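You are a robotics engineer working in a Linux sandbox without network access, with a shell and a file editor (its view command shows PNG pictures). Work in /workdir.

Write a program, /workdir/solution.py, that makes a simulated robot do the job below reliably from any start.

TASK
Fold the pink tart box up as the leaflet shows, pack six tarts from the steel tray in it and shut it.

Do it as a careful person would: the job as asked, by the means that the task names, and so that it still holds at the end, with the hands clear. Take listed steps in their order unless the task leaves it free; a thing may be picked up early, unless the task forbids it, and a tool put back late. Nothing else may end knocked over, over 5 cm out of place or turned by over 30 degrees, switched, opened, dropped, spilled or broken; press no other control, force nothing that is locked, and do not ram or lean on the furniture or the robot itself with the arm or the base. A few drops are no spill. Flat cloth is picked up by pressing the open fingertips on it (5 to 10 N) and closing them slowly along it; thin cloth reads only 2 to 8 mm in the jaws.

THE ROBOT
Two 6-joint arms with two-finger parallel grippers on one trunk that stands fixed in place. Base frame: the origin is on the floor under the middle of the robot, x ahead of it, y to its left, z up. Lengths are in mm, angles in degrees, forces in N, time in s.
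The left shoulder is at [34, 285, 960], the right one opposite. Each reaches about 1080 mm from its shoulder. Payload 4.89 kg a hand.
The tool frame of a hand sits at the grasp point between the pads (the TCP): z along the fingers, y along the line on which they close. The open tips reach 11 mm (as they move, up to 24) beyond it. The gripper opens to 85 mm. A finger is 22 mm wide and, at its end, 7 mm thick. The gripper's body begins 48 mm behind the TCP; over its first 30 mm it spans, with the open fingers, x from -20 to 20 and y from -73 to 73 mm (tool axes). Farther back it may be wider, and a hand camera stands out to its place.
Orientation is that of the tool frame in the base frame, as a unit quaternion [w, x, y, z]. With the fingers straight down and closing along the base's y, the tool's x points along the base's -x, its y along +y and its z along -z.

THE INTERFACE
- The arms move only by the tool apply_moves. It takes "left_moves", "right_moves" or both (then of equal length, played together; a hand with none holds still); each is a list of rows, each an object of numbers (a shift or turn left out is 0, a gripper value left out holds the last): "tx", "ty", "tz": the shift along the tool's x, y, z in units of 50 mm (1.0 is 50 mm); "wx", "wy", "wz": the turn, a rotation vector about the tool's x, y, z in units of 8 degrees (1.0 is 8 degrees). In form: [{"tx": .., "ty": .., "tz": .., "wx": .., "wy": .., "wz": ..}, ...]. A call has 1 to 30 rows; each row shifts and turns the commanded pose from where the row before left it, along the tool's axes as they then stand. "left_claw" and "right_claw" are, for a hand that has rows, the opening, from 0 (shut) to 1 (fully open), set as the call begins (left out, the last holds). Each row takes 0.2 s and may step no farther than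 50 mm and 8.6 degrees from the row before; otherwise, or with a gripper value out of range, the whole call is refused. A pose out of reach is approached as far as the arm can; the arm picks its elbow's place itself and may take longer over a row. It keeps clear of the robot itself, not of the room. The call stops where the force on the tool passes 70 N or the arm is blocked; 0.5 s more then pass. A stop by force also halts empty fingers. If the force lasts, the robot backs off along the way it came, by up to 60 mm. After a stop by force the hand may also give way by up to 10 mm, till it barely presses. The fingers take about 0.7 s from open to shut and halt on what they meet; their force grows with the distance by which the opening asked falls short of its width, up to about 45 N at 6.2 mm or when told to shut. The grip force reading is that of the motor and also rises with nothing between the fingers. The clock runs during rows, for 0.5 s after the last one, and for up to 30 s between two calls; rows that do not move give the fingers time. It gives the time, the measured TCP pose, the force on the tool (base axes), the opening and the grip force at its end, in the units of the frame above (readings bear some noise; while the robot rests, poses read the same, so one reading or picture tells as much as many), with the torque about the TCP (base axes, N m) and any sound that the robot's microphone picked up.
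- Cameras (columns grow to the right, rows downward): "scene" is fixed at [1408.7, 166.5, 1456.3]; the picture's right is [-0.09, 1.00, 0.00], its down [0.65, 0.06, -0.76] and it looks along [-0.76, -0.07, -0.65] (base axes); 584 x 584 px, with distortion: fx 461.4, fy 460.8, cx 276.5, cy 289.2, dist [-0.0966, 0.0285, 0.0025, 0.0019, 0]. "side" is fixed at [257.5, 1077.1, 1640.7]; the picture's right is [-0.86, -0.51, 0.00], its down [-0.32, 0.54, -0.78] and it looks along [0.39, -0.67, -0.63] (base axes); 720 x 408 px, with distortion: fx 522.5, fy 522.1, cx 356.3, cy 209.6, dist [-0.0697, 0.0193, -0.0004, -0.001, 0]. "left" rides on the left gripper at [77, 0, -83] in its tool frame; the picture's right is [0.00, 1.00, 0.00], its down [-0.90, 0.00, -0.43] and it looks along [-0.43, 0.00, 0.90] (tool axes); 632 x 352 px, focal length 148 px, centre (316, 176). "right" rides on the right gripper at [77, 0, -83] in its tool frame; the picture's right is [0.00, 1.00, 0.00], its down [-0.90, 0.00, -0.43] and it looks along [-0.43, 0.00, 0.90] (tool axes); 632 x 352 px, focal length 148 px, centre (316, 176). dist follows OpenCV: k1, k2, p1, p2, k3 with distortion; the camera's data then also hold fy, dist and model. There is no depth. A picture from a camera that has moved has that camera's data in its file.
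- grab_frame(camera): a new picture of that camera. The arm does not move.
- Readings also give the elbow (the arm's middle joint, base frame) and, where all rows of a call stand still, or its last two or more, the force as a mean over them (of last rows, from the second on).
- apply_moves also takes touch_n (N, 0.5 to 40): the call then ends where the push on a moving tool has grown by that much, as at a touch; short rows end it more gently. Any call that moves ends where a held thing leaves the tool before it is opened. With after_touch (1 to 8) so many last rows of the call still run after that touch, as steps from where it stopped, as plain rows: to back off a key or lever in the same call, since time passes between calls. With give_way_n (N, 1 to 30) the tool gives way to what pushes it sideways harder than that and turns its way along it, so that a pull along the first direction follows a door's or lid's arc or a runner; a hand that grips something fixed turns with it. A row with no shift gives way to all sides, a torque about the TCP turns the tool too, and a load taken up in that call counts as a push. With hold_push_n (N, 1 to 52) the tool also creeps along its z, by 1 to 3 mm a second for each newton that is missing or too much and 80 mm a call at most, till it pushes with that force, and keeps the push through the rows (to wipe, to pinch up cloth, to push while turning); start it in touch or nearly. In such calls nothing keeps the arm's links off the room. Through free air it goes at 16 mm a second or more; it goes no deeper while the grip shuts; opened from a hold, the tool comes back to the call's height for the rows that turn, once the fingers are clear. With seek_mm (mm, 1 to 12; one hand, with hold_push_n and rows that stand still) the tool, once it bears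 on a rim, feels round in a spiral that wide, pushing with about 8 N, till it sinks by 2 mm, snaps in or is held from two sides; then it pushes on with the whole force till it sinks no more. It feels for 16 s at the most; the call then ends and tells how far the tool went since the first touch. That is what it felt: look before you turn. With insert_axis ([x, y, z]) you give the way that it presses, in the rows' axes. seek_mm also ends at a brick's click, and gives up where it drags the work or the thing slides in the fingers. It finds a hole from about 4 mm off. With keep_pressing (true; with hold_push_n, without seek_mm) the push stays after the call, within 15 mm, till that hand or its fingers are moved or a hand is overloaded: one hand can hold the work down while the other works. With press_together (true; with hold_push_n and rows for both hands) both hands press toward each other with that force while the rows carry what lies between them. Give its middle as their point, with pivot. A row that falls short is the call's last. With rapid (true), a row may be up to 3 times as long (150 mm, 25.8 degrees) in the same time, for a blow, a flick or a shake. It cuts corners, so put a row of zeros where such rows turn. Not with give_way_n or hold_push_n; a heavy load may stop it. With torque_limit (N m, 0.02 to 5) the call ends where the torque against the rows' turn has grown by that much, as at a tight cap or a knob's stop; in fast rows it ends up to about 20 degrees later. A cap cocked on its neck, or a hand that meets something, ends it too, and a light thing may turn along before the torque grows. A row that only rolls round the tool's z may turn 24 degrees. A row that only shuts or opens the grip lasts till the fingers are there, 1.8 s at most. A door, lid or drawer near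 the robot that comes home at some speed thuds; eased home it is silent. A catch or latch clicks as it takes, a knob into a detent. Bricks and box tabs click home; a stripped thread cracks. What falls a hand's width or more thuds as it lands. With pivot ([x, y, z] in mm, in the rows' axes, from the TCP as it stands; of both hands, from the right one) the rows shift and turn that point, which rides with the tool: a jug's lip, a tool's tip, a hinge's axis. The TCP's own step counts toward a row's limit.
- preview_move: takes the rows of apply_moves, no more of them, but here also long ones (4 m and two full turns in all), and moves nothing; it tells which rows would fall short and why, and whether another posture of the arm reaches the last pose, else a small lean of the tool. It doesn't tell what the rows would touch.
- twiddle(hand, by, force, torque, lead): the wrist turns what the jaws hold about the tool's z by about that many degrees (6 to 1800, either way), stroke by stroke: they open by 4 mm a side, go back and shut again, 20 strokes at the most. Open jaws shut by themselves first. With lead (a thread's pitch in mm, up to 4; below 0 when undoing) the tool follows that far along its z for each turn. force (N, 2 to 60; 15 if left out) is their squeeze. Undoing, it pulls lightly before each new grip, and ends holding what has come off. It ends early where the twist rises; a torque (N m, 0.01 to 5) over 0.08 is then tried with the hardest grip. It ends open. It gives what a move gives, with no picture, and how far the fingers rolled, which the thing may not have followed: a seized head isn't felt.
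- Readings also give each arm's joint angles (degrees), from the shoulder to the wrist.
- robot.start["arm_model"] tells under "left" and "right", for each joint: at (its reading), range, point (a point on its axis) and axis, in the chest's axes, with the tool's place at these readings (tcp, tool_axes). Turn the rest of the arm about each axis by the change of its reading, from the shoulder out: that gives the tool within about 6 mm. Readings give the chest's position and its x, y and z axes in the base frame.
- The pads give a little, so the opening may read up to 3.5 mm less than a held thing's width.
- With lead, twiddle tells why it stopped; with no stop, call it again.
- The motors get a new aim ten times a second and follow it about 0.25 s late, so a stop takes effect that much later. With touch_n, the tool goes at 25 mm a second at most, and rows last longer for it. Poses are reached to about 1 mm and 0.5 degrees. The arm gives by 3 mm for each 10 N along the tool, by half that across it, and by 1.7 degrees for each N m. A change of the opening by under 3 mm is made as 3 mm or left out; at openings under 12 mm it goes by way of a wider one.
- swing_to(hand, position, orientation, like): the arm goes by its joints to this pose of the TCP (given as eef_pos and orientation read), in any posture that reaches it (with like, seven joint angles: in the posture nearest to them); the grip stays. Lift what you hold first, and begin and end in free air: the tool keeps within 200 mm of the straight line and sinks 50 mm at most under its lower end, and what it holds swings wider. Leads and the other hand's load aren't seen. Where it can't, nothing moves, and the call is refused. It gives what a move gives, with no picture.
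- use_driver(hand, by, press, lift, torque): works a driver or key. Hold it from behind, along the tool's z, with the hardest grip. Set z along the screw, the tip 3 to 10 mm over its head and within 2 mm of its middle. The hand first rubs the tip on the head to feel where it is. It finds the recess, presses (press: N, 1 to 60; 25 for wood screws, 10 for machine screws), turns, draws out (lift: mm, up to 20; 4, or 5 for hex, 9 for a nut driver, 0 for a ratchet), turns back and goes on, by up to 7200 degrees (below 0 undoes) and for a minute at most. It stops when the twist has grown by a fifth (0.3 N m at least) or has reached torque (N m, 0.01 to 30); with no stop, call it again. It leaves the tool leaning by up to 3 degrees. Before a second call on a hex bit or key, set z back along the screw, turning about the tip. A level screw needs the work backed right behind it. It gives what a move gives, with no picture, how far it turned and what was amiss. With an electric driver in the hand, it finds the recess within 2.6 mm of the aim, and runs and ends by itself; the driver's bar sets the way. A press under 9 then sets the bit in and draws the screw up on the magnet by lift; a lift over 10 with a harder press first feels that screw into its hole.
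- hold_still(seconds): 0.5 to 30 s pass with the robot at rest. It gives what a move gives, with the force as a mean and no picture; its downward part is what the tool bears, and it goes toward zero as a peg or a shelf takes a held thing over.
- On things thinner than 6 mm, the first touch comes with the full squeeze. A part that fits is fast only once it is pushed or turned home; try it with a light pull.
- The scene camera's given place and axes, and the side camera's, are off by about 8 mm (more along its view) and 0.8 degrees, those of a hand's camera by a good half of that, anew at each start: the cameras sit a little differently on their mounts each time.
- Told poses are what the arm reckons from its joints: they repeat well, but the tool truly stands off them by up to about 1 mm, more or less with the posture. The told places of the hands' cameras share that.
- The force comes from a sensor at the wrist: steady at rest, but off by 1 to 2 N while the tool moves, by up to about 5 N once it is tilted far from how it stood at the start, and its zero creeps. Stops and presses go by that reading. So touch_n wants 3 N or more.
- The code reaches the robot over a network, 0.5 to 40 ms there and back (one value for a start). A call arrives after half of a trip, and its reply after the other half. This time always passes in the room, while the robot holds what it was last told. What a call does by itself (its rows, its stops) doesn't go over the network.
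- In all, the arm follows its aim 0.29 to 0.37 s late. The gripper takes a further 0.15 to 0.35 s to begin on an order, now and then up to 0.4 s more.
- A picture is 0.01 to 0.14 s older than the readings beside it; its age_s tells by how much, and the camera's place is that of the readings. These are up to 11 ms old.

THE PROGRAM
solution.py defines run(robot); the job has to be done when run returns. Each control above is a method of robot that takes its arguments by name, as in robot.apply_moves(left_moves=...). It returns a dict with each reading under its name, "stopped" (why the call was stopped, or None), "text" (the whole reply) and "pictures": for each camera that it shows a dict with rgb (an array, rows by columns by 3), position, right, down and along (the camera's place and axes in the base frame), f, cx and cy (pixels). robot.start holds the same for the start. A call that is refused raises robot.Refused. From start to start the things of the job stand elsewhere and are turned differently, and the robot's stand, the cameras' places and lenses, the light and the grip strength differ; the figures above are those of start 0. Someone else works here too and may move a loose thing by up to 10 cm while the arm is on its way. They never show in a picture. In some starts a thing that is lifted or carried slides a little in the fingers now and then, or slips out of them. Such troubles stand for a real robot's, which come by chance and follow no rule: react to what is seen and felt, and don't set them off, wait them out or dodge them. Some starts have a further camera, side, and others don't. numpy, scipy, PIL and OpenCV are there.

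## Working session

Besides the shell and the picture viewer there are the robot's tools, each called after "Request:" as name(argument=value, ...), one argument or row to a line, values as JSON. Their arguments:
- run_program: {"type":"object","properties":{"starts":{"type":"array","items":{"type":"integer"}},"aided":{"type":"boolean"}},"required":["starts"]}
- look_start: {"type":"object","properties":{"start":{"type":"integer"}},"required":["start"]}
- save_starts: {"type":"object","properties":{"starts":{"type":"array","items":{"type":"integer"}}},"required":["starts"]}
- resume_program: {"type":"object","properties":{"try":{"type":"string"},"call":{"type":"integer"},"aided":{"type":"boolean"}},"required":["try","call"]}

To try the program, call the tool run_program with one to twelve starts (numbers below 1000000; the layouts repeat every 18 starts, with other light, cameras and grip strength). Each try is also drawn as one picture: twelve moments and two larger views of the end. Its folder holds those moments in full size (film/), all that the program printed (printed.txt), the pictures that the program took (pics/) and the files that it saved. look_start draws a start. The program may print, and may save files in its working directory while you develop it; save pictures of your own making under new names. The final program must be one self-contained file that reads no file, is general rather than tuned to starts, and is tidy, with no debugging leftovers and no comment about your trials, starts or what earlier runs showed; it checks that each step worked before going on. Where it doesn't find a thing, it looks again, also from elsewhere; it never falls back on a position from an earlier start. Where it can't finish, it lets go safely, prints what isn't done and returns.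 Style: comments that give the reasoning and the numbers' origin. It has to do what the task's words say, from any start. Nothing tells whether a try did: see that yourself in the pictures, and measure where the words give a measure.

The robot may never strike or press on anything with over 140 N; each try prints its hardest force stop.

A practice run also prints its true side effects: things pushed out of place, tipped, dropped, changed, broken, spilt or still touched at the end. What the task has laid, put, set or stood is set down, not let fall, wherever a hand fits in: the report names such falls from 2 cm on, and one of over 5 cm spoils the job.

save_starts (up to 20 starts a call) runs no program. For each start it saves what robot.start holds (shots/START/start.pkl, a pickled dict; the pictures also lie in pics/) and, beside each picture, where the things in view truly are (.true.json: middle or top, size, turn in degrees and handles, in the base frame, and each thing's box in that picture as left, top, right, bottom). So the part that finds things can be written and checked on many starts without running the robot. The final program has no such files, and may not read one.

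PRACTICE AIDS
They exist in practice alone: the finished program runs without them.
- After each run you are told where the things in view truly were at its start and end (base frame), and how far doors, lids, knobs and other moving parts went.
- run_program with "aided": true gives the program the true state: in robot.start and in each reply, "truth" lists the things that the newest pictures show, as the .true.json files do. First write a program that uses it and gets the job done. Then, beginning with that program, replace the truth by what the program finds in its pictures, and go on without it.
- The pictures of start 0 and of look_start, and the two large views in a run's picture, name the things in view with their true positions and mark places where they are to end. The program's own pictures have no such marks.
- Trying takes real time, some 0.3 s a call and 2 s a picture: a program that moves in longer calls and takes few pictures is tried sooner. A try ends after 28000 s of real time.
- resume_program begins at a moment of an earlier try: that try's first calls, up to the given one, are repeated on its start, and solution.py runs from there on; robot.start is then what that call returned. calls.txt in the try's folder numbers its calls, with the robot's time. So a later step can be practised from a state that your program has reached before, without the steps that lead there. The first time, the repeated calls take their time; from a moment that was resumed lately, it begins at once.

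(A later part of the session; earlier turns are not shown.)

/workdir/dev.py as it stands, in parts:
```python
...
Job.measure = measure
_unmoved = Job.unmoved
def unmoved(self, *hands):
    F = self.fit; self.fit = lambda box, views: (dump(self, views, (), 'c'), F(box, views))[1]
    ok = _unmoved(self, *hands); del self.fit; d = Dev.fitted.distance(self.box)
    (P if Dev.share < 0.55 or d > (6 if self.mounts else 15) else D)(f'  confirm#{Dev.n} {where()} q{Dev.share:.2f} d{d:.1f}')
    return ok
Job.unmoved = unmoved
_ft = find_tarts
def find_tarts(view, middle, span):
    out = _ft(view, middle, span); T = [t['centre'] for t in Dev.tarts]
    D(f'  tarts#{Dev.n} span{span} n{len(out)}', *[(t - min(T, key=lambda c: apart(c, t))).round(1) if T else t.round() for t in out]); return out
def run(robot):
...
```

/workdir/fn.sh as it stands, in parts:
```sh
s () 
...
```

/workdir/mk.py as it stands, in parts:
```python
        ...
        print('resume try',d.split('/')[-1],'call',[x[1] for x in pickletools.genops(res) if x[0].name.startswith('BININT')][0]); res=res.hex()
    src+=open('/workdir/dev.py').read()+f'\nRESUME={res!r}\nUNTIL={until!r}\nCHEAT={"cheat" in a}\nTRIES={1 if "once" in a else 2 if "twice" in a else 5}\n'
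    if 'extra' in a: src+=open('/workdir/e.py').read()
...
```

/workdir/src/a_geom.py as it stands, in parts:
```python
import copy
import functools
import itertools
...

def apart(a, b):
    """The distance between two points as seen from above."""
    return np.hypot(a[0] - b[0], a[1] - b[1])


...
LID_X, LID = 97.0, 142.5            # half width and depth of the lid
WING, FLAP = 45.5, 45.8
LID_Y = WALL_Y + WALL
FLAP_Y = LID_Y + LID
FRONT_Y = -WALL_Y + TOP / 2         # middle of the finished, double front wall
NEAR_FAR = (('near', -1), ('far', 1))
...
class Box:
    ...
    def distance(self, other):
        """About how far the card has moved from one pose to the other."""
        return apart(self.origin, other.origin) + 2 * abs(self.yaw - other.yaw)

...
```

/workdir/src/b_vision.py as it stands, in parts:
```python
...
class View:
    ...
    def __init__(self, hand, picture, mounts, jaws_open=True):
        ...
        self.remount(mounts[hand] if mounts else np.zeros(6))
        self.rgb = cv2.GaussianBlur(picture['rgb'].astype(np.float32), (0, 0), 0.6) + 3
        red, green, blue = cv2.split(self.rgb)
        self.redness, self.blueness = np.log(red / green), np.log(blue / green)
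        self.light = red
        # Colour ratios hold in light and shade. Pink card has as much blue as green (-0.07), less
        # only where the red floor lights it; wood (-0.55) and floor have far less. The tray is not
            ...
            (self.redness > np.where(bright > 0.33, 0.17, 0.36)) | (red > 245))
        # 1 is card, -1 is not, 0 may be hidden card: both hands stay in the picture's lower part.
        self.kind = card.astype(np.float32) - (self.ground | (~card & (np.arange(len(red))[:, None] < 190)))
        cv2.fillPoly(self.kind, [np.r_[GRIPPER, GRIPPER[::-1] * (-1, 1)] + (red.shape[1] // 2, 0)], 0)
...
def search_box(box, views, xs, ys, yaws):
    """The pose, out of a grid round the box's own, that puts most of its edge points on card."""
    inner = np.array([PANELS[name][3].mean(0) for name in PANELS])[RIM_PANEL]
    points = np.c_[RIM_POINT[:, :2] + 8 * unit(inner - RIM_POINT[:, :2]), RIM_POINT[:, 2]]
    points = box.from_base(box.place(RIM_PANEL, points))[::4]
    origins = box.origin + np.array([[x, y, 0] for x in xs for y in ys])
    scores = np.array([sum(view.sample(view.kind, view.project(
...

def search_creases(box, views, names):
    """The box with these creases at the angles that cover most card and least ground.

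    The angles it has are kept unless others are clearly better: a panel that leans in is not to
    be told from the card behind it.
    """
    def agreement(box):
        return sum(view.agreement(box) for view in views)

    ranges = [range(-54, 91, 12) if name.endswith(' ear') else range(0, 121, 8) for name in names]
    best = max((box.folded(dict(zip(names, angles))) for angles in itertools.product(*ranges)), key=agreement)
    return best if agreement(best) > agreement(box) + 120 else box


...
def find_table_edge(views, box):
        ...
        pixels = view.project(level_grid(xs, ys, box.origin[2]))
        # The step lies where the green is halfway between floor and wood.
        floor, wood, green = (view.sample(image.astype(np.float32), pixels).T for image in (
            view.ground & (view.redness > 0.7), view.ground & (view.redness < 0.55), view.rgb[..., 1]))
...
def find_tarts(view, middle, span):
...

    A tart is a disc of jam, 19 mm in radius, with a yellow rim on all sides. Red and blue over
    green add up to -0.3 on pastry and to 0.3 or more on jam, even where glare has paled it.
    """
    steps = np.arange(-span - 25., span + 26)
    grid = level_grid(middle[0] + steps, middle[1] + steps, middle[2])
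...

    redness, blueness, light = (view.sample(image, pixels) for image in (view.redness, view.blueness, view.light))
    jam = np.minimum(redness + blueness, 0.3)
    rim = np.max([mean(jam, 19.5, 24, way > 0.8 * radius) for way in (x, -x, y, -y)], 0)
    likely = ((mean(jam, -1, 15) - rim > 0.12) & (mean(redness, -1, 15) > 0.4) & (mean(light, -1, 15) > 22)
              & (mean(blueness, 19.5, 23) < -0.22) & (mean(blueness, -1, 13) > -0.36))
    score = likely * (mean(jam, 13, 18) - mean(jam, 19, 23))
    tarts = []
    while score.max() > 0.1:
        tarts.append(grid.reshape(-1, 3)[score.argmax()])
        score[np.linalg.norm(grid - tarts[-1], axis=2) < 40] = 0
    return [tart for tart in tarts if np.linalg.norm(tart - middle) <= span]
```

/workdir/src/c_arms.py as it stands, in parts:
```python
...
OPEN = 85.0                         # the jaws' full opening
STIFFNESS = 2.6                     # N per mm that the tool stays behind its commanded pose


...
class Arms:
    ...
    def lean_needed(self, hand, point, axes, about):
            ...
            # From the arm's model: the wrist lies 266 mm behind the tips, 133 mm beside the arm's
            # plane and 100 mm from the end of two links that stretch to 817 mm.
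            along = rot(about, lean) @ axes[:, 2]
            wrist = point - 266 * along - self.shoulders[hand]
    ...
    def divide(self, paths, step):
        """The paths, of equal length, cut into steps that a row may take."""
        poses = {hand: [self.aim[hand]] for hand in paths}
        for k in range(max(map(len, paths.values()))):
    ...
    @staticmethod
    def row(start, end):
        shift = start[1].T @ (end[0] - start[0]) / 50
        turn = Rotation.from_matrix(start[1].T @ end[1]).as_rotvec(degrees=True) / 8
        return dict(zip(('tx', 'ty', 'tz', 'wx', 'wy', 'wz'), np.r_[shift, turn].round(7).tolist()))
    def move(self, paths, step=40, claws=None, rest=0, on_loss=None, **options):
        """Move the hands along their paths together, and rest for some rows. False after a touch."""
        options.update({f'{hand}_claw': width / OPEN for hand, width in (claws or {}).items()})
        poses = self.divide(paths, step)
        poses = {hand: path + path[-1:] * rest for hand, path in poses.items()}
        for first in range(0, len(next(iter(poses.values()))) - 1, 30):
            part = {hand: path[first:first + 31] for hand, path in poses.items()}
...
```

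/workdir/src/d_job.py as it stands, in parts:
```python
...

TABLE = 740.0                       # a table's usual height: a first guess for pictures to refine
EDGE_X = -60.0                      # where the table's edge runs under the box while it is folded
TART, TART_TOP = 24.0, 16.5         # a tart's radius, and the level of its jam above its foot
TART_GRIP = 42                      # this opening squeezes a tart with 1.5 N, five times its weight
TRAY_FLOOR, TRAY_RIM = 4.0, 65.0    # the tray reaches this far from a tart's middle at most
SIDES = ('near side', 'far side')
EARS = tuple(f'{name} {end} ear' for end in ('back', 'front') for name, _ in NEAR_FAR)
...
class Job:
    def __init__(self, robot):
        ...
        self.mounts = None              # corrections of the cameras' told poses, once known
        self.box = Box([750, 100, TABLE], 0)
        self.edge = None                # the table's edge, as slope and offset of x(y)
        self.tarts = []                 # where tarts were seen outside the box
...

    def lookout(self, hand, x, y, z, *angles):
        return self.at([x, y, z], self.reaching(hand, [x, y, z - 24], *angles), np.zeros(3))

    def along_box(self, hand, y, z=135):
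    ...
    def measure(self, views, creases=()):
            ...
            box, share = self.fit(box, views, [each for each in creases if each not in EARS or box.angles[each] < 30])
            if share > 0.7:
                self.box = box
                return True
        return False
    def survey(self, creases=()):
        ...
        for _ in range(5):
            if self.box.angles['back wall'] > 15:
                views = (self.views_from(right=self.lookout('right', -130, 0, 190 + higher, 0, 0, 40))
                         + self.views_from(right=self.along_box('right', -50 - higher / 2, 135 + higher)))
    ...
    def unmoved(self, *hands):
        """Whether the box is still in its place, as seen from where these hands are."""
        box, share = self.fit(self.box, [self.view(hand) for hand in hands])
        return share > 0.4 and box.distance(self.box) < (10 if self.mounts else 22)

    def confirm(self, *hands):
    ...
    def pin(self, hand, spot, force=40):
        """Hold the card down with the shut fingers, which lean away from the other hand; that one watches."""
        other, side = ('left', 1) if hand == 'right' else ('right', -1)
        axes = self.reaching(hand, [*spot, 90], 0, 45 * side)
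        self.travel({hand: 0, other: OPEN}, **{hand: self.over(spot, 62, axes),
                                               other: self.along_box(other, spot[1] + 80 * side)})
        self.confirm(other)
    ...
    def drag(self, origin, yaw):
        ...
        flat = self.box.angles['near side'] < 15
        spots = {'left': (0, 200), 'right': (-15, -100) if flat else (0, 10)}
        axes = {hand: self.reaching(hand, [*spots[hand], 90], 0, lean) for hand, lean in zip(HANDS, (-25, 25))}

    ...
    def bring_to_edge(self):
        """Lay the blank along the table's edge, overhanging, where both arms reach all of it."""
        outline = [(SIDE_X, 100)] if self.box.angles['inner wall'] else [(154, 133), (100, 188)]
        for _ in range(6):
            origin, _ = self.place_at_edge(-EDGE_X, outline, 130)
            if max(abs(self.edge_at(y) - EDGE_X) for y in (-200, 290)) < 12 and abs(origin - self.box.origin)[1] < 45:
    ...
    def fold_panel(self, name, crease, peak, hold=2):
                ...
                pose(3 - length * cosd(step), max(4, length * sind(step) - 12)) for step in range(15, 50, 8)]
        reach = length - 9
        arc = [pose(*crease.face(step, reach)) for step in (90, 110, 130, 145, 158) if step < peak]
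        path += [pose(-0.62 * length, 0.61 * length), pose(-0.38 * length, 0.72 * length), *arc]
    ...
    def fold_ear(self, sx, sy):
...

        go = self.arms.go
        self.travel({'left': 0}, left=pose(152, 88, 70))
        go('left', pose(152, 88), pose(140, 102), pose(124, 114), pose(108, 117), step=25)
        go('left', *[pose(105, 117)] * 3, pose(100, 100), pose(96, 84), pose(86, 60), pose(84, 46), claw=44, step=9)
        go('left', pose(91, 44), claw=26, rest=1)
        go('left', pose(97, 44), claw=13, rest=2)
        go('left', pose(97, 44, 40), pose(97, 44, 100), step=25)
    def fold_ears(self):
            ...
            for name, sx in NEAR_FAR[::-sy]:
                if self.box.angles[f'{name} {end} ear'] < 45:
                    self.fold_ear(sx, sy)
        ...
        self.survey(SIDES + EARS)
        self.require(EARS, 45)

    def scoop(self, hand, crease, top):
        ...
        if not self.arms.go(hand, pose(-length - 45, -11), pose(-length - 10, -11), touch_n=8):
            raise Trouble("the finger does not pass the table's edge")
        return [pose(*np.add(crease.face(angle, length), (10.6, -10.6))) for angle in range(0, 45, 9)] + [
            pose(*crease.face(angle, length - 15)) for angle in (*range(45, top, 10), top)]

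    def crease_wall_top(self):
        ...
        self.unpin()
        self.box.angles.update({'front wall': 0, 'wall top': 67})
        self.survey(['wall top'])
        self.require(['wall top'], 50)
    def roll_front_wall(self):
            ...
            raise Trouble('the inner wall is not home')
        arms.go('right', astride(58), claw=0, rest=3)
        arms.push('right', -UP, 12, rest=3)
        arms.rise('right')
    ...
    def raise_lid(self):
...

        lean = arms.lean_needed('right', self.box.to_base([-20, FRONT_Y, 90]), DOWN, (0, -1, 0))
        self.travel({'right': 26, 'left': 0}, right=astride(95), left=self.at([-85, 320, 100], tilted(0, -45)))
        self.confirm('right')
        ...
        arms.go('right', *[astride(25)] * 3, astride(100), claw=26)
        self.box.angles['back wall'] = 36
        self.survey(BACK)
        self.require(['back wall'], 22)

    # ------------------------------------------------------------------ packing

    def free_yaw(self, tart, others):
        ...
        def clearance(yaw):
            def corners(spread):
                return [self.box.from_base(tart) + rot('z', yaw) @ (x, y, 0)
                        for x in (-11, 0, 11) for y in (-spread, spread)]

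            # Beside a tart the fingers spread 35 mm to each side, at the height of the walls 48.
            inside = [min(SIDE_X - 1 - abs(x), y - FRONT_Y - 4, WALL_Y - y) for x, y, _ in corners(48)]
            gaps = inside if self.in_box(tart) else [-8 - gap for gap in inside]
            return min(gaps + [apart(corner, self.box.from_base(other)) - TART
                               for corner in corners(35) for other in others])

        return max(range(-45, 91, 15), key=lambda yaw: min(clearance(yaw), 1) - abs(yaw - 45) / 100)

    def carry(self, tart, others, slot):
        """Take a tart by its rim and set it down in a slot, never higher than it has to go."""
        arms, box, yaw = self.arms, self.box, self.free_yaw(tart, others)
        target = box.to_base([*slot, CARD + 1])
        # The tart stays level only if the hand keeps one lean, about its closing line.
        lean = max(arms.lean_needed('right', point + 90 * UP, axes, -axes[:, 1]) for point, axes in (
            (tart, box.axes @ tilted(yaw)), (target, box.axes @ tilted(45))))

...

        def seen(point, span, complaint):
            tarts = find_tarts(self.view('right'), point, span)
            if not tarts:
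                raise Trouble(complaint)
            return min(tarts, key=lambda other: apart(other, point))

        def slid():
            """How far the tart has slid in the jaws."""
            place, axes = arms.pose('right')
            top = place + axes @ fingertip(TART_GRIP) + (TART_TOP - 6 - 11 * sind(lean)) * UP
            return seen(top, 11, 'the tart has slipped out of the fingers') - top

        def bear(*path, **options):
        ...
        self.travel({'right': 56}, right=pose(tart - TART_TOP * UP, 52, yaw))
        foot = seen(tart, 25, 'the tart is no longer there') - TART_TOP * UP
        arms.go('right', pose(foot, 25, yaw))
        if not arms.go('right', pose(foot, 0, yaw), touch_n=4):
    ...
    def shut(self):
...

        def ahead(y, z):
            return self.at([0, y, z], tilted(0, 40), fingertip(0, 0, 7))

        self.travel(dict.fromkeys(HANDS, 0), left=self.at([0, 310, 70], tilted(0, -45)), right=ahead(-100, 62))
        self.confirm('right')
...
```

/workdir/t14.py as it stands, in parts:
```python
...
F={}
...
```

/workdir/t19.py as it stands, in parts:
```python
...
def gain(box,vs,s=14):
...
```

```bash
cd /workdir && cp -r src src_v2 && python3 - <<'EOF'
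def sub(f,*pairs):
    s=open(f).read()
    for a,b in zip(pairs[::2],pairs[1::2]):
        assert s.count(a)==1,(f,a,s.count(a)); s=s.replace(a,b)
    open(f,'w').write(s)

sub('src/a_geom.py',
'import copy\n','''"""Fold the pink tart box as the leaflet shows, pack six tarts from the tray in it and shut it.

The blank is slid to the table's edge, where fingers can get under it. One hand pins it while the
other folds; each crease is taken well past square, because card springs back. The creases of the
wall's top, the wings and the flap are broken on the table just before their wall goes up, since a
standing wall would give way instead. After each step the hands' cameras measure the box by fitting
a hinged model of it to its silhouette, and a step that has not worked is done again.

Lengths are in mm, angles in degrees, forces in N. "Picture n" is a step of the leaflet.
"""
import copy
''',
'''def apart(a, b):
    """The distance between two points as seen from above."""
    return np.hypot(a[0] - b[0], a[1] - b[1])
''','''def apart(a, b):
    """The distance between two points as seen from above."""
    return np.hypot(a[0] - b[0], a[1] - b[1])
''',
'WING, FLAP = 45.5, 45.8\n',"WING, FLAP = 45.5, 45.8             # the lid's side wings and its front flap\n",
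'LID_Y = WALL_Y + WALL\nFLAP_Y = LID_Y + LID\n',"LID_Y = WALL_Y + WALL               # creases of the lid and of the flap\nFLAP_Y = LID_Y + LID\n",
'''        """About how far the card has moved from one pose to the other."""
''','''        """About how far the card has moved between two poses; a degree moves a corner by 2 mm."""
''')

sub('src/b_vision.py',
'''    A tart is a disc of jam, 19 mm in radius, with a yellow rim on all sides. Red and blue over
    green add up to -0.3 on pastry and to 0.3 or more on jam, even where glare has paled it.
''','''    A tart is a disc of jam, 19 mm in radius, with a yellow rim on all sides. Red and blue over
    green add up to -0.3 on pastry and to 0.3 or more on jam; glare and blur may leave only a third
    of that contrast. Jam, even in deep shade, has far more blue (-0.4) than the red floor (-1.3).
''',
'''    redness, blueness, light = (view.sample(image, pixels) for image in (view.redness, view.blueness, view.light))
''','''    redness, blueness = view.sample(view.redness, pixels), view.sample(view.blueness, pixels)
''',
'''    likely = ((mean(jam, -1, 15) - rim > 0.12) & (mean(redness, -1, 15) > 0.4) & (mean(light, -1, 15) > 22)
              & (mean(blueness, 19.5, 23) < -0.22) & (mean(blueness, -1, 13) > -0.36))
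''','''    likely = (mean(jam, -1, 15) - rim > 0.15) & (mean(redness, -1, 15) > 0.28) & (mean(blueness, -1, 13) > -0.7)
''',
'''    while score.max() > 0.1:
        tarts.append(grid.reshape(-1, 3)[score.argmax()])
        score[np.linalg.norm(grid - tarts[-1], axis=2) < 40] = 0
''','''    while score.max() > 0.2:
        tarts.append(grid.reshape(-1, 3)[score.argmax()])
        score[np.linalg.norm(grid - tarts[-1], axis=2) < 44] = 0    # tarts are 48 mm wide
''',
"        self.light = red\n","",
'''def search_creases(box, views, names):
    """The box with these creases at the angles that cover most card and least ground.

    The angles it has are kept unless others are clearly better: a panel that leans in is not to
    be told from the card behind it.
    """
    def agreement(box):
        return sum(view.agreement(box) for view in views)

    ranges = [range(-54, 91, 12) if name.endswith(' ear') else range(0, 121, 8) for name in names]
    best = max((box.folded(dict(zip(names, angles))) for angles in itertools.product(*ranges)), key=agreement)
    return best if agreement(best) > agreement(box) + 120 else box
''','''def best_of(box, others, views):
    """Of the other boxes, the one that covers most card and least ground.

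    The box itself is kept unless that one is better by 120 pixels, a speck of glare or shadow:
    a panel that leans in, for one, is not to be told from the card behind it.
    """
    def agreement(box):
        return sum(view.agreement(box) for view in views)

    best = max(others, key=agreement)
    return best if agreement(best) > agreement(box) + 120 else box


def search_creases(box, views, names):
    """The box with these creases at their likeliest angles; an ear may be bent backwards."""
    ranges = [range(-54, 91, 12) if name.endswith(' ear') else range(0, 121, 8) for name in names]
    return best_of(box, (box.folded(dict(zip(names, angles))) for angles in itertools.product(*ranges)), views)
''')

sub('src/d_job.py',
'''        """Whether the box is still in its place, as seen from where these hands are."""
        box, share = self.fit(self.box, [self.view(hand) for hand in hands])
        return share > 0.4 and box.distance(self.box) < (10 if self.mounts else 22)
''','''        """Whether these hands see the box within 10 mm of its place, so that no 20 mm shift fits better."""
        shifted = [self.box.moved(self.box.to_base(shift), self.box.yaw)
                   for shift in ((20, 0, 0), (-20, 0, 0), (0, 20, 0), (0, -20, 0))]
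        return best_of(self.box, shifted, [self.view(hand) for hand in hands]) is self.box
''',
"if self.box.angles[f'{name} {end} ear'] < 45:","if self.box.angles[f'{name} {end} ear'] < 30:",
"        self.require(EARS, 45)\n","        self.require(EARS, 30)          # from there a rising wall takes an ear with it\n",
'''            def corners(spread):
                return [self.box.from_base(tart) + rot('z', yaw) @ (x, y, 0)
                        for x in (-11, 0, 11) for y in (-spread, spread)]

            # Beside a tart the fingers spread 35 mm to each side, at the height of the walls 48.
''','''            def corners(*spreads):
                return [self.box.from_base(tart) + rot('z', yaw) @ (x, side * spread, 0)
                        for x in (-11, 0, 11) for side in (-1, 1) for spread in spreads]

            # Beside a tart the fingers take up 30 to 43 mm to each side, at the height of the walls 48.
''',
"for corner in corners(35) for other in others])","for corner in corners(30, 43) for other in others])",
"key=lambda yaw: min(clearance(yaw), 1) - abs(yaw - 45) / 100)","key=lambda yaw: min(clearance(yaw), 3) - abs(yaw - 45) / 100)",
'''        def seen(point, span, complaint):
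            tarts = find_tarts(self.view('right'), point, span)
            if not tarts:
                raise Trouble(complaint)
            return min(tarts, key=lambda other: apart(other, point))

        def slid():
            """How far the tart has slid in the jaws."""
            place, axes = arms.pose('right')
            top = place + axes @ fingertip(TART_GRIP) + (TART_TOP - 6 - 11 * sind(lean)) * UP
            return seen(top, 11, 'the tart has slipped out of the fingers') - top
''','''        def seen(point, span):
            tarts = find_tarts(self.view('right'), point, span)
            return min(tarts, key=lambda other: apart(other, point), default=None)

        def slid():
            """How far the tart has slid in the jaws. It is gone if it is neither seen nor felt there."""
            place, axes = arms.pose('right')
            top = place + axes @ fingertip(TART_GRIP) + (TART_TOP - 6 - 11 * sind(lean)) * UP
            held = seen(top, 11)
            if held is None and arms.now['right_gripper_force'] < 0.45:     # empty jaws read up to 0.3 N
                raise Trouble('the tart has slipped out of the fingers')
            return np.zeros(3) if held is None else held - top
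''',
'''        foot = seen(tart, 25, 'the tart is no longer there') - TART_TOP * UP
''','''        tart = seen(tart, 25)
        if tart is None:
            raise Trouble('the tart is no longer there')
        foot = tart - TART_TOP * UP
''',
'''        self.survey(BACK)
        self.require(BACK, 82)
''','''        self.survey(BACK)
        self.require(BACK, 82)
        arms.rise('right')
''')
EOF
python3 - <<'EOF'
import re
s=open('/workdir/dev.py').read()
a=s.index('_unmoved = Job.unmoved'); b=s.index('_ft = find_tarts')
s=s[:a]+'''_unmoved = Job.unmoved
def unmoved(self, *hands):
    global best_of
    B = best_of
    def spy(box, others, views):
        dump(self, views, (), 'c'); ag = lambda b: sum(v.agreement(b) for v in views); g = max(map(ag, others)) - ag(box)
        (P if g > -150 else D)(f'  confirm#{Dev.n} {where()} gain{g:.0f}'); return B(box, others, views)
    best_of = spy; ok = _unmoved(self, *hands); best_of = B
    return ok
Job.unmoved = unmoved
'''+s[b:]
open('/workdir/dev.py','w').write(s)
EOF
sed -i 's/def gain(box,vs,s=14)/def gain(box,vs,s=20)/; s/fb,q=j.fit(b,vs); out.append((gain(b,vs),q,fb.distance(b)))/out.append((gain(b,vs),0,0))/' t19.py && python3 t19.py && python3 - <<'EOF'
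import pickle,numpy as np
np.set_printoptions(precision=2,suppress=True,linewidth=200)
R=pickle.load(open('/workdir/gain.pkl','rb'))
for k in sorted({(r[1],r[2]) for r in R}):
    A=np.array([r[3] for r in R if (r[1],r[2])==k]); print(k,len(A),'unmoved max',A[:,0,0].max(),'moved min',A[:,1:,0].min(0))
EOF
cat > t20.py <<'EOF'
# new find_tarts against the counts logged in the runs
from dv import *
from multiprocessing import Pool
data=pickle.load(open('tartdata.pkl','rb'))
def one(x):
    d,n,span,k,c,f,mounts,l=x; T=find_tarts(view(f,mounts),c,span); return d[5:],n,span,k,len(T)
cv2.setNumThreads(1)
with Pool(2) as P: R=P.map(one,data,8)
print([r for r in R if r[3]!=r[4] and r[1]>2])
EOF
python3 t20.py
```

```text
('carry', True) 61 unmoved max -2472.0 moved min [2803.  798.   15.]
('drag', False) 26 unmoved max -3740.0 moved min [6898. 1503. 1430.]
('drag', True) 18 unmoved max -6234.0 moved min [6629. 6221. 2538.]
('pin', True) 110 unmoved max -1181.0 moved min [1140.  128. 1023.]
('raise_lid', True) 12 unmoved max -1436.0 moved min [1620. 4134. 3239.]
('shut', True) 10 unmoved max -632.0 moved min [1626. 1552.  983.]
[('050_start0', 90, 300, 7, 6), ('050_start0', 246, 11, 0, 1), ('050_start1', 108, 300, 7, 6), ('050_start1', 220, 300, 7, 6), ('050_start13', 330, 300, 4, 3), ('052_start10', 268, 125, 5, 4), ('053_start11', 150, 300, 7, 6), ('053_start11', 239, 300, 6, 5), ('053_start11', 281, 300, 4, 3), ('053_start12', 216, 11, 0, 1), ('053_start12', 232, 11, 0, 1), ('053_start12', 248, 11, 0, 1), ('053_start12', 264, 11, 0, 1), ('053_start12', 280, 11, 0, 1), ('053_start16', 277, 300, 4, 3)]
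```

```bash
cd /workdir && . ./fn.sh; s 052_start10 266 272 200; s 053_start16 274 279 200; python3 - <<'EOF'
from dv import *
data=pickle.load(open('tartdata.pkl','rb'))
for d,n,span,k,c,f,mounts,l in data:
    if (d[5:],n) in (('052_start10',268),('053_start16',277)): print(c,*find_tarts(view(f,mounts),c,span+40))
EOF
```

```text
#266 499.4 carry:1135 r[ 1 -22 80]F[-0 -0 -0]w52 g0.1 
#267 501.9 survey_packed:1141 r[ 1 -50 111]F[-0 -0 -0]w85 
 see#268 q0.91 0s err[-1.2 0. -0.2] 0.3
 tarts#268 span125 n5 [0.8 1. 6.3] [0.8 3. 6.3] [-0.2 1. 6.3] [-0.2 3. 6.3] [-29.2 -24. 6.3]
#269 506.4 carry:1115 r[27 6 58]F[ 0 -0 0]w56 g0.0 
 tarts#270 span25 n0
TROUBLE #270 the tart is no longer there pack:1171 carry:1116
#271 508.5 let_go:745 l[-123 435 90]F[ 1 -0 -1]w14 r[27 6 58]F[ 0 -0 1]w70 
#272 510.4 let_go:747 l[-123 434 180]F[ 1 -0 -1]w14 r[ 25 6 149]F[-0 -0 -1]w70 

#274 518.5 survey_packed:1141 r[ 0 -50 112]F[-0 -0 -0]w85 
 see#275 q0.92 0s err[-1.3 -0.6 0.4] -0.3
 tarts#275 span125 n3 [0.7 2.4 6.9] [-0.3 3.4 6.9] [0.7 3.4 6.9]
#276 522.4 survey_tarts:715 r[ 120 -341 167]F[-1 1 -1]w85 
 tarts#277 span300 n4 [0.8 1.6 6.9] [-0.2 1.6 6.9] [0.8 0.6 6.9] [ 237.8 -102.4 7.9]
#278 525.7 carry:1115 r[ 106 -453 60]F[-0 -0 0]w56 g0.1 
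 tarts#279 span25 n1 [0.8 2.6 6.9]

[694.04  60.57 759.5 ] [751.04  39.57 759.5 ] [693.04  38.57 759.5 ] [750.04  93.57 759.5 ] [692.04  94.57 759.5 ]
[ 810.39 -281.74  760.5 ] [ 741.39 -244.74  760.5 ] [ 768.39 -319.74  760.5 ] [ 795.39 -394.74  760.5 ]
```

```bash
cd /workdir && python3 - <<'EOF'
def sub(f,*pairs):
    s=open(f).read()
    for a,b in zip(pairs[::2],pairs[1::2]):
        assert s.count(a)==1,(f,a,s.count(a)); s=s.replace(a,b)
    open(f,'w').write(s)

sub('src/b_vision.py',
"        self.rgb = cv2.GaussianBlur(picture['rgb'].astype(np.float32), (0, 0), 0.6) + 3\n",
"        self.rgb = cv2.GaussianBlur(picture['rgb'].astype(np.float32), (0, 0), 0.6) + 3     # never black\n",
"        # 1 is card, -1 is not, 0 may be hidden card: both hands stay in the picture's lower part.\n",
"        # 1 is card, -1 is not, 0 may be hidden card: both hands stay below the picture's row 190.\n",
'''    """The pose, out of a grid round the box's own, that puts most of its edge points on card."""
''','''    """The pose, out of a grid round the box's own, that puts most of its edge points on card.

    The points are taken 8 mm inside the edges, which is half a step of the coarsest grid.
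    """
''',
'''        # The step lies where the green is halfway between floor and wood.
        floor, wood''','''        # Look for 15 mm of floor and 15 mm of wood with a blurred gap of 9 mm between them; the step
        # lies where the green is halfway from one to the other.
        floor, wood''')

sub('src/c_arms.py',
"STIFFNESS = 2.6                     # N per mm that the tool stays behind its commanded pose\n",
"STIFFNESS = 2.6                     # N per mm that a pressing tool stays behind its commanded pose\n",
"            # plane and 100 mm from the end of two links that stretch to 817 mm.\n",
"            # plane and 100 mm from the end of two links that stretch to 817 mm, less 14 to spare.\n",
'''        """The paths, of equal length, cut into steps that a row may take."""
''','''        """The paths cut into equally many steps that a row may take: step mm and 8 degrees at most."""
''',
'''    def row(start, end):
''','''    def row(start, end):
        """The step between two poses, in the interface's units of 50 mm and 8 degrees."""
''',
'''        """Move the hands along their paths together, and rest for some rows. False after a touch."""
''','''        """Move the hands along their paths together, and rest for some rows. False after a touch.

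        A row takes 0.2 s, so step sets the speed; a call takes 30 rows at most.
        """
''')

sub('src/d_job.py',
"TABLE = 740.0                       # a table's usual height: a first guess for pictures to refine\n"
"EDGE_X = -60.0                      # where the table's edge runs under the box while it is folded\n",
"TABLE = 740.0                       # a table's usual height: a first guess for pictures to refine\n"
"EDGE_X = -60.0                      # the table's edge in the box frame while it is folded: a hand's\n"
"                                    # width of the base overhangs, and its middle is well supported\n",
"TRAY_FLOOR, TRAY_RIM = 4.0, 65.0    # the tray reaches this far from a tart's middle at most\n",
"TRAY_FLOOR = 4.0                    # above the table\nTRAY_RIM = 65.0                     # the tray reaches this far from a tart's middle at most\n",
"        self.box = Box([750, 100, TABLE], 0)\n",
"        self.box = Box([750, 100, TABLE], 0)    # the middle of the space to search, ahead of the robot\n",
'''    def lookout(self, hand, x, y, z, *angles):
''','''    def lookout(self, hand, x, y, z, *angles):
        """A pose to look from, with the TCP at a point of the box frame."""
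''',
'''            if share > 0.7:
                self.box = box
''','''            if share > 0.7:                             # a true fit has 0.8 or more
                self.box = box
''',
'''            if self.box.angles['back wall'] > 15:
                views''','''            if self.box.angles['back wall'] > 15:       # a raised lid is in the left hand's way
                views''',
'''        """Hold the card down with the shut fingers, which lean away from the other hand; that one watches."""
''','''        """Hold the card down with the shut fingers, which lean away from the other hand; that one watches.

        The friction of that force has to outdo the other hand's 14 N push on an edge.
        """
''',
'''        spots = {'left': (0, 200), 'right': (-15, -100) if flat else (0, 10)}
''','''        spots = {'left': (0, 200), 'right': (-15, -100) if flat else (0, 10)}   # far apart, on flat card
''',
'''        outline = [(SIDE_X, 100)] if self.box.angles['inner wall'] else [(154, 133), (100, 188)]
        for _ in range(6):
''','''        # The corners next to the tray: of the finished wall, or of the ears and the flat inner wall.
        outline = [(SIDE_X, 100)] if self.box.angles['inner wall'] else [(154, 133), (100, 188)]
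        for _ in range(6):
            # With the base at y = 130 the blank lies midway between the arms, its ends in easy reach.
''',
'''        reach = length - 9
        arc''','''        # Past 45 degrees the finger presses on the face, 9 mm from the edge, and follows that spot's
        # arc so that it need not slide. For a full fold it ends by pressing the panel on the table.
        reach = length - 9
        arc''',
'''        go = self.arms.go
        self.travel({'left': 0}, left=pose(152, 88, 70))
        go('left', pose(152, 88), pose(140, 102), pose(124, 114), pose(108, 117), step=25)
        go(''','''        go = self.arms.go
        # From behind the ear, which the floor has bent outwards, round the arc of its outer face.
        self.travel({'left': 0}, left=pose(152, 88, 70))
        go('left', pose(152, 88), pose(140, 102), pose(124, 114), pose(108, 117), step=25)
        # The jaws open, so that one finger takes the ear on inwards and the other passes outside.
        go(''',
'''        go('left', pose(91, 44), claw=26, rest=1)
''','''        # A pinch to 13 mm folds the ear to 165 degrees, from where it springs back to square.
        go('left', pose(91, 44), claw=26, rest=1)
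''',
'''            raise Trouble("the finger does not pass the table's edge")
        return''','''            raise Trouble("the finger does not pass the table's edge")
        # The tip reaches 15 mm under the edge, which at 45 degrees is 10.6 mm in and down.
        return''',
'''        self.box.angles.update({'front wall': 0, 'wall top': 67})
''','''        self.box.angles.update({'front wall': 0, 'wall top': 67})       # half of the fold stays
''',
'''        arms.go('right', astride(58), claw=0, rest=3)
''','''        # A light press on the wall's top seats the tabs in their slots.
        arms.go('right', astride(58), claw=0, rest=3)
''',
'''        lean = arms.lean_needed('right', self.box.to_base([-20, FRONT_Y, 90]), DOWN, (0, -1, 0))
''','''        # The right hand holds the box by its front wall, which is 8 mm thick.
        lean = arms.lean_needed('right', self.box.to_base([-20, FRONT_Y, 90]), DOWN, (0, -1, 0))
''',
'''        self.box.angles['back wall'] = 36
''','''        self.box.angles['back wall'] = 36               # it springs back until the lid is tucked in
''',
'''    def carry(self, tart, others, slot):
        """Take a tart by its rim and set it down in a slot, never higher than it has to go."""
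''','''    def carry(self, tart, others, slot):
        """Take a tart by its rim and set it down in a slot.

        It goes no higher than it has to, in case it slips: 28 mm over the other tarts, which are
        20 mm high, and 60 mm over the wall. The jaws pass it with 4 mm to spare on each side.
        """
''',
'''        def ahead(y, z):
            return''','''        def ahead(y, z):
            """The right fingertip, on the box's middle line."""
            return''',
'''        arms.move({'left': [on_lid(16)], 'right': [ahead(-92, 35), ahead(-78, 35)]})
''','''        # The right finger stands at the front wall, or the light box would slide away from the push.
        arms.move({'left': [on_lid(16)], 'right': [ahead(-92, 35), ahead(-78, 35)]})
''',
'''        arms.go('right', ahead(-100, 45), ahead(-100, 84), ahead(-80, 86), step=15)
''','''        # At 155 degrees the flap's edge is just above the front wall. The right finger bends it in
        # behind the wall and goes down with it until it is caught there.
        arms.go('right', ahead(-100, 45), ahead(-100, 84), ahead(-80, 86), step=15)
''')
EOF
awk 'length>120{print FILENAME": "FNR": "length}' src/*.py; python3 mk.py final && python3 -m pyflakes solution.py 2>&1 | head; cat dry.py | head -50; cat e.py | head -20
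```

```text
python3.13: No module named pyflakes
# kinematic dry run of all layouts: reach, joint limits, arm-arm gap, leaflet gap
import os,glob,sys,geo,kin,warnings; warnings.simplefilter('ignore')
exec(compile(''.join(open(f).read() for f in sorted(glob.glob('/workdir/src/*.py'))),'all','exec'))
np.set_printoptions(precision=0,suppress=True,linewidth=200)
EDGE={0:539,1:586,2:536,3:583,4:633,5:536,6:578,7:581,8:534,9:584,10:581,11:490,12:581,13:486,14:633,15:630,16:586,17:533}
LIM=np.array([[-170,170],[-95,112],[2,164],[-66,273],[-170,170],[-175,175]])
class Fake:
    def __init__(s,i):
        s.i=i; s.start=geo.start(i); a=Arms(s); s.p={h:a.pose(h) for h in HANDS}; s.w={h:85 for h in HANDS}; s.bad={}; s.t=0; s.calls=0; s.pics=0
    def note(s,kind,v):
        fr=sys._getframe(); n=[]
        while fr:
            if isinstance(fr.f_locals.get('self'),Job): n.append(f'{fr.f_code.co_name}:{fr.f_lineno}')
            fr=fr.f_back
        k=(kind,n[-1].split(':')[0]); 
        if k not in s.bad or v<s.bad[k][0]: s.bad[k]=(round(v),'<'.join(n[-2:]))
    def grab_frame(s,camera): s.pics+=1; return {'pictures':s.start['pictures'],'text':'','stopped':None}
    def hold_still(s,seconds): s.t+=seconds; return {'text':'','stopped':None}
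    def apply_moves(s,**a):
        hs=[h for h in HANDS if h+'_moves' in a]; stop=None; s.calls+=1; s.t+=.5
        assert len({len(a[h+'_moves']) for h in hs})==1 and 1<=len(a[hs[0]+'_moves'])<=30
        for h in HANDS:
            if h+'_claw' in a: assert h in hs and 0<=a[h+'_claw']<=1; s.w[h]=a[h+'_claw']*85
        for k in range(len(a[hs[0]+'_moves'])):
            s.t+=.2
            for h in hs:
                r=a[h+'_moves'][k]; p,R=s.p[h]; t=np.array([r['tx'],r['ty'],r['tz']])*50; w=np.array([r['wx'],r['wy'],r['wz']])*8
                assert np.linalg.norm(t)<=50 and np.linalg.norm(w)<=8.6
                p,R=s.p[h]=p+R@t,R@Rotation.from_rotvec(w,degrees=True).as_matrix()
                tip=p+R@lowest_corner(R)
                if 'touch_n' in a and tip[2]<741 and tip[0]>EDGE[s.i]: stop='touch'
                sl,K,q=kin.ik(h,p,R); q[3]=(q[3]+90)%360-90
                if not sl>=4: s.note(h[0]+' reach',sl if sl==sl else -999); 'V' in os.environ and print(s.calls,k,h,round(sl),p,R[:,2]*100)
                m=np.minimum(q-LIM[:,0],LIM[:,1]-q)[[0,1,3,4,5]].min()
                if m<8 or q[2]>156 or q[4]<15: s.note(h[0]+' joint',min(m,164-q[2],q[4]))
            if stop: break
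            S=[kin.spheres(h,*s.p[h],s.w[h]) for h in HANDS]; g=kin.gap(*S)[0]
            if g<6: s.note('gap',g)
            for sp in S:   # leaflet: foot 365 from the table edge, leaning back 30 degrees, 260 high
                low=sp[sp[:,2]-sp[:,3]<1000]; d=((EDGE[s.i]+365-low[:,0])*cosd(30)+(low[:,2]-740)*sind(30)-low[:,3])[abs(low[:,1]-s.ly)<215+low[:,3]]
                if len(d) and d.min()<20: s.note('leaflet',d.min())
        o={'stopped':stop,'text':'heard: click'}
        for h in HANDS:
            q=Rotation.from_matrix(s.p[h][1]).as_quat(); o.update({h+'_eef_pos':s.p[h][0],h+'_orientation':[q[3],*q[:3]],h+'_contact_force':[0,0,0],h+'_gripper_width':max(8.1,s.w[h])})
        return o
REST={'side':89,'ear':45,'wall top':66,'front wall':90,'wing':91,'flap':70,'back wall':50,'lid':8}
exec(open('dry_patch.py').read())
for i in map(int,sys.argv[1:]) if sys.argv[1:] else range(18):
    T=geo.truth(i); b=T['pink tart box']; rb=Fake(i); rb.ly=b['centre'][1]-40; job=Job(rb); patch(job,T,i); out=''
    for _,fn,_ in STEPS:
def run(robot):
    r=Rig(robot); r.truebox()
    x0=r.B[0][0]; edge={670:485,820:625,811:631,710:533}[int(x0)]
    def drag2(dx,dy,dyaw,lean,claw,depth):
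        spots={'left':(0,220),'right':(-20,-120)}; Rs={'left':hand_R(0,-lean),'right':hand_R(0,lean)}
        def P(h,z): return pin_pose(r,spots[h],Rs[h],z) if claw==0 else r.at([*spots[h],z],Rs[h],(0,0,reach(claw*85)))
        r.move(left=[P('left',60),P('left',8)],right=[P('right',60),P('right',8)],left_claw=claw,right_claw=claw,wait=2)
        r.move(left=P('left',2-depth),right=P('right',2-depth),step=4); r.log('down','left','right')
        o,Q=r.B; L=[];Rr=[]
        for t in np.linspace(0,1,13)[1:]:
            r.B=(o+t*np.array([dx,dy,0]),Q@rot('z',t*dyaw)); L.append(P('left',2-depth)); Rr.append(P('right',2-depth))
        r.move(left=L,right=Rr,step=10); r.log('dragged','left','right')
        r.move(left=P('left',50),right=P('right',50),step=15); want=r.B; r.snap('left'); r.truebox(); r.sync('left'); r.sync('right')
        print('ERR',lean,claw,depth,'asked',dx,dy,dyaw,'err',r.B[0]-want[0],np.degrees(Rot.from_matrix(want[1].T@r.B[1]).as_rotvec()[2]).round(1))
    yaw=r.tr['pink tart box']['yaw']
    drag2(edge+68-x0,20,-yaw,25,0,5)
    for lean,claw,depth in ((25,0,10),(25,0,3),(0,0,5),(0,.5,5)):
        s=1 if r.B[0][0]<edge+95 else -1
        drag2(50*s,20*s,8*s,lean,claw,depth)
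```

```bash
cd /workdir && python3 - <<'EOF'
def sub(f,*pairs):
    s=open(f).read()
    for a,b in zip(pairs[::2],pairs[1::2]):
        assert s.count(a)==1,(f,a,s.count(a)); s=s.replace(a,b)
    open(f,'w').write(s)
sub('src/d_job.py',
"# a true fit has 0.8 or more","# cut edges and glare spoil up to a fifth",
"# With the base at y = 130 the blank lies midway between the arms, its ends in easy reach.","# With the base at y = 130 the left hand reaches every crease, and the right one the lid.",
"# At 155 degrees the flap's edge is just above the front wall. The right finger bends it in\n        # behind the wall and","# At 155 degrees the flap hangs out over the front wall. The right finger bends it in\n        # behind the wall and")
EOF
cp e.py e_old.py; cat > e.py <<'EOF'

# wrong beliefs, once each, as if the box had been moved
def fool(name, which, shift, yaw):
    f = getattr(Job, name); n = [0]
    def g(self, *a, **k):
        n[0] += 1
        if n[0] == which:
            self.box = self.box.moved(self.box.origin + shift, self.box.yaw + yaw); P('FOOL', name, Dev.n)
        return f(self, *a, **k)
    setattr(Job, name, g)
fool('drag', 1, (-50, 70, 0), 12); fool('pin', 1, (30, -80, 0), -15); fool('pin', 4, (20, 35, 0), 5); fool('carry', 2, (10, -40, 0), 6)
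EOF
python3 mk.py extra
```

```text
(no output)
```

Request:
run_program(
  starts=[12,17],
  aided=true,
)

```text
start 12: the program ran to its end; ended at 29 s after 19 calls; force stops 0; side effects: none; picture: runs/054_start12/film.png
truly, at the start (base frame, mm): pink tart box middle [774.0, 215.0, 741.0], turned 15.0 degrees; tart middle [707.0, -159.0, 754.0], turned -71.0 degrees; pink tart box inside top [773.0, 217.0, 742.0], turned 15.0 degrees; tart middle [856.0, -107.0, 754.0], turned 21.0 degrees; tart middle [808.0, -208.0, 754.0], turned -2.0 degrees; tart middle [882.0, -183.0, 754.0], turned 44.0 degrees; tart middle [781.0, -133.0, 754.0], turned -25.0 degrees; tart middle [733.0, -234.0, 754.0], turned -48.0 degrees; pink tart box left back ear middle [624.0, 280.0, 741.0], turned to 0.0 degrees (shut 90.0, open 0.0); pink tart box left lid wing middle [607.0, 380.0, 741.0], turned to 0.0 degrees (shut 90.0, open 0.0); pink tart box left side middle [651.0, 182.0, 741.0], turned to 0.0 degrees (shut 90.0, open 0.0); pink tart box back wall middle [747.0, 314.0, 741.0], turned to -0.0 degrees (shut 90.0, open 0.0); pink tart box lid middle [722.0, 408.0, 741.0], turned to 0.0 degrees (shut 90.0, open 0.0); pink tart box left front ear middle [678.0, 84.0, 741.0], turned to -0.0 degrees (shut 90.0, open 0.0); pink tart box lid flap middle [697.0, 498.0, 741.0], turned to 0.0 degrees (shut 90.0, open 0.0); pink tart box front wall middle [801.0, 117.0, 741.0], turned to -0.0 degrees (shut 90.0, open 0.0)
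truly, at the end (base frame, mm): pink tart box middle [774.0, 215.0, 741.0], turned 15.0 degrees; tart middle [707.0, -159.0, 754.0], turned -71.0 degrees; pink tart box inside top [773.0, 217.0, 742.0], turned 15.0 degrees; tart middle [856.0, -107.0, 754.0], turned 21.0 degrees; tart middle [808.0, -208.0, 754.0], turned -2.0 degrees; tart middle [882.0, -183.0, 754.0], turned 44.0 degrees; tart middle [781.0, -133.0, 754.0], turned -25.0 degrees; tart middle [733.0, -234.0, 754.0], turned -48.0 degrees; pink tart box front wall middle [801.0, 117.0, 741.0], turned to -0.0 degrees (shut 90.0, open 0.0); pink tart box left side middle [651.0, 182.0, 741.0], turned to 0.0 degrees (shut 90.0, open 0.0); pink tart box back wall middle [747.0, 314.0, 741.0], turned to -0.0 degrees (shut 90.0, open 0.0); pink tart box wall top middle [808.0, 89.0, 741.0], turned to -0.0 degrees (shut 90.0, open 0.0); pink tart box left front ear middle [678.0, 84.0, 741.0], turned to -0.0 degrees (shut 90.0, open 0.0); pink tart box left back ear middle [624.0, 280.0, 741.0], turned to 0.0 degrees (shut 90.0, open 0.0); pink tart box inner wall middle [816.0, 61.0, 741.0], turned to -0.0 degrees (shut 90.0, open 0.0); pink tart box left lid wing middle [607.0, 380.0, 741.0], turned to 0.0 degrees (shut 90.0, open 0.0)
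truly, parts that move: pink tart box left back ear turns from 90 (shut) to 0 (open) degrees: 0 at the start, 0 to 0 on the way, 0 at the end; pink tart box left lid wing turns from 90 (shut) to 0 (open) degrees: 0 at the start, 0 to 0 on the way, 0 at the end; pink tart box left side turns from 90 (shut) to 0 (open) degrees: 0 at the start, 0 to 0 on the way, 0 at the end; pink tart box back wall turns from 90 (shut) to 0 (open) degrees: -0 at the start, -0 to -0 on the way, -0 at the end; pink tart box lid turns from 90 (shut) to 0 (open) degrees: 0 at the start, 0 to 0 on the way, 0 at the end; pink tart box left front ear turns from 90 (shut) to 0 (open) degrees: -0 at the start, -0 to -0 on the way, -0 at the end; pink tart box lid flap turns from 90 (shut) to 0 (open) degrees: 0 at the start, 0 to 0 on the way, 0 at the end; pink tart box front wall turns from 90 (shut) to 0 (open) degrees: -0 at the start, -0 to -0 on the way, -0 at the end
FOOL drag 2
 confirm#5 unmoved:717 gain14155
TROUBLE #5 the box has been moved get_ready:856 bring_to_edge:833
Trouble: the box has been moved.
Trouble: the left hand cannot get to [680. 367. 874.].
Trouble: the left hand cannot get to [680. 367. 874.].
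Trouble: the left hand cannot get to [680. 367. 874.].
Trouble: the left hand cannot get to [680. 367. 874.].
GAVE UP get_ready
end clicks 0 bw=0 lid=0 flap=0 nw=0 fw=0

start 17: the program ran to its end; ended at 763 s after 418 calls; force stops 0; side effects: none; picture: runs/054_start17/film.png
truly, at the start (base frame, mm): pink tart box middle [735.0, 244.0, 741.0], turned 11.0 degrees; tart middle [723.0, -173.0, 754.0], turned -170.0 degrees; pink tart box inside top [734.0, 246.0, 742.0], turned 11.0 degrees; tart middle [769.0, -109.0, 754.0], turned 144.0 degrees; tart middle [658.0, -126.0, 754.0], turned -147.0 degrees; tart middle [611.0, -189.0, 754.0], turned -101.0 degrees; tart middle [676.0, -237.0, 754.0], turned -124.0 degrees; tart middle [705.0, -62.0, 754.0], turned 167.0 degrees; pink tart box left side middle [609.0, 221.0, 741.0], turned to 0.0 degrees (shut 90.0, open 0.0); pink tart box left front ear middle [628.0, 121.0, 741.0], turned to -0.0 degrees (shut 90.0, open 0.0); steel tray middle [690.0, -149.0, 746.0], turned 144.0 degrees; pink tart box left back ear middle [591.0, 320.0, 741.0], turned to 0.0 degrees (shut 90.0, open 0.0); pink tart box front wall middle [754.0, 144.0, 741.0], turned to -0.0 degrees (shut 90.0, open 0.0); pink tart box wall top middle [759.0, 116.0, 741.0], turned to -0.0 degrees (shut 90.0, open 0.0); pink tart box inner wall middle [764.0, 87.0, 741.0], turned to -0.0 degrees (shut 90.0, open 0.0); pink tart box back wall middle [716.0, 345.0, 741.0], turned to -0.0 degrees (shut 90.0, open 0.0)
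truly, at the end (base frame, mm): pink tart box middle [646.0, 108.0, 741.0], turned 0.0 degrees; tart middle [700.0, 138.0, 753.0], turned 144.0 degrees; pink tart box inside top [646.0, 109.0, 742.0], turned 0.0 degrees; tart middle [644.0, 139.0, 753.0], turned 168.0 degrees; tart middle [700.0, 83.0, 753.0], turned -170.0 degrees; tart middle [644.0, 84.0, 753.0], turned -147.0 degrees; tart middle [589.0, 139.0, 753.0], turned -125.0 degrees; tart middle [588.0, 85.0, 753.0], turned -101.0 degrees; pink tart box wall top middle [646.0, 35.0, 794.0], turned to 94.1 degrees (shut 90.0, open 0.0); pink tart box lid middle [646.0, 114.0, 794.0], turned to 92.2 degrees (shut 90.0, open 0.0); pink tart box lid flap middle [646.0, 42.0, 772.0], turned to 87.6 degrees (shut 90.0, open 0.0); pink tart box inner wall middle [646.0, 38.0, 768.0], turned to 85.1 degrees (shut 90.0, open 0.0); pink tart box front wall middle [646.0, 32.0, 768.0], turned to 89.5 degrees (shut 90.0, open 0.0); pink tart box left front ear middle [574.0, 35.0, 767.0], turned to 89.6 degrees (shut 90.0, open 0.0); pink tart box right front ear middle [718.0, 35.0, 767.0], turned to 89.6 degrees (shut 90.0, open 0.0); pink tart box left lid wing middle [550.0, 111.0, 774.0], turned to 94.1 degrees (shut 90.0, open 0.0)
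truly, parts that move: pink tart box left side turns from 90 (shut) to 0 (open) degrees: 0 at the start, -0.4 to 164 on the way, 90.1 at the end; pink tart box left front ear turns from 90 (shut) to 0 (open) degrees: -0 at the start, -79.8 to 164.6 on the way, 89.6 at the end; pink tart box left back ear turns from 90 (shut) to 0 (open) degrees: 0 at the start, -79.8 to 165.4 on the way, 89.5 at the end; pink tart box front wall turns from 90 (shut) to 0 (open) degrees: -0 at the start, -0.1 to 90.1 on the way, 89.5 at the end; pink tart box wall top turns from 90 (shut) to 0 (open) degrees: -0 at the start, -0 to 133 on the way, 94.1 at the end; pink tart box inner wall turns from 90 (shut) to 0 (open) degrees: -0 at the start, -0 to 106.8 on the way, 85.1 at the end; pink tart box back wall turns from 90 (shut) to 0 (open) degrees: -0 at the start, -1.3 to 90.5 on the way, 87.7 at the end; pink tart box right front ear turns from 90 (shut) to 0 (open) degrees: -0 at the start, -79.8 to 167.2 on the way, 89.6 at the end
FOOL drag 2
 confirm#5 unmoved:717 gain12992
TROUBLE #5 the box has been moved get_ready:856 bring_to_edge:833
Trouble: the box has been moved.
 see#10 q0.26 2s err[-50.4 99.3 -0.5] 13.1
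 see#13 q0.98 2s err[-4.4 1.4 -4.5] -0.4
FOOL pin 62
 confirm#64 unmoved:717 gain5931
TROUBLE #64 the box has been moved fold_sides:941 g:1404
Trouble: the box has been moved.
 see#69 q0.96 5s err[-0.3 0.3 -0.3] -0.2 ns=1/0? fs=1/0 nbe=-2/-0? fbe=-2/0 nfe=-1/0 ffe=1/0
FOOL pin 133
 confirm#135 unmoved:717 gain1327
TROUBLE #135 the box has been moved crease_wall_top:1004 g:1404
Trouble: the box has been moved.
 see#140 q0.95 1s err[ 0.1 0.2 -0.3] -0.5 FW=7/0 wt=-12/1?
 see#143 q0.95 1s err[-0.3 -0.3 -0.3] -0.6 FW=4/0 wt=-11/1
FOOL carry 269
 confirm#279 unmoved:717 gain3288
TROUBLE #282 the box has been moved pack:1218 g:1404
Trouble: the box has been moved.
 see#288 q0.96 0s err[-0.6 -0.4 -0.3] -0.2
end clicks 2 bw=87 lid=92 flap=90 nw=98 fw=97
```

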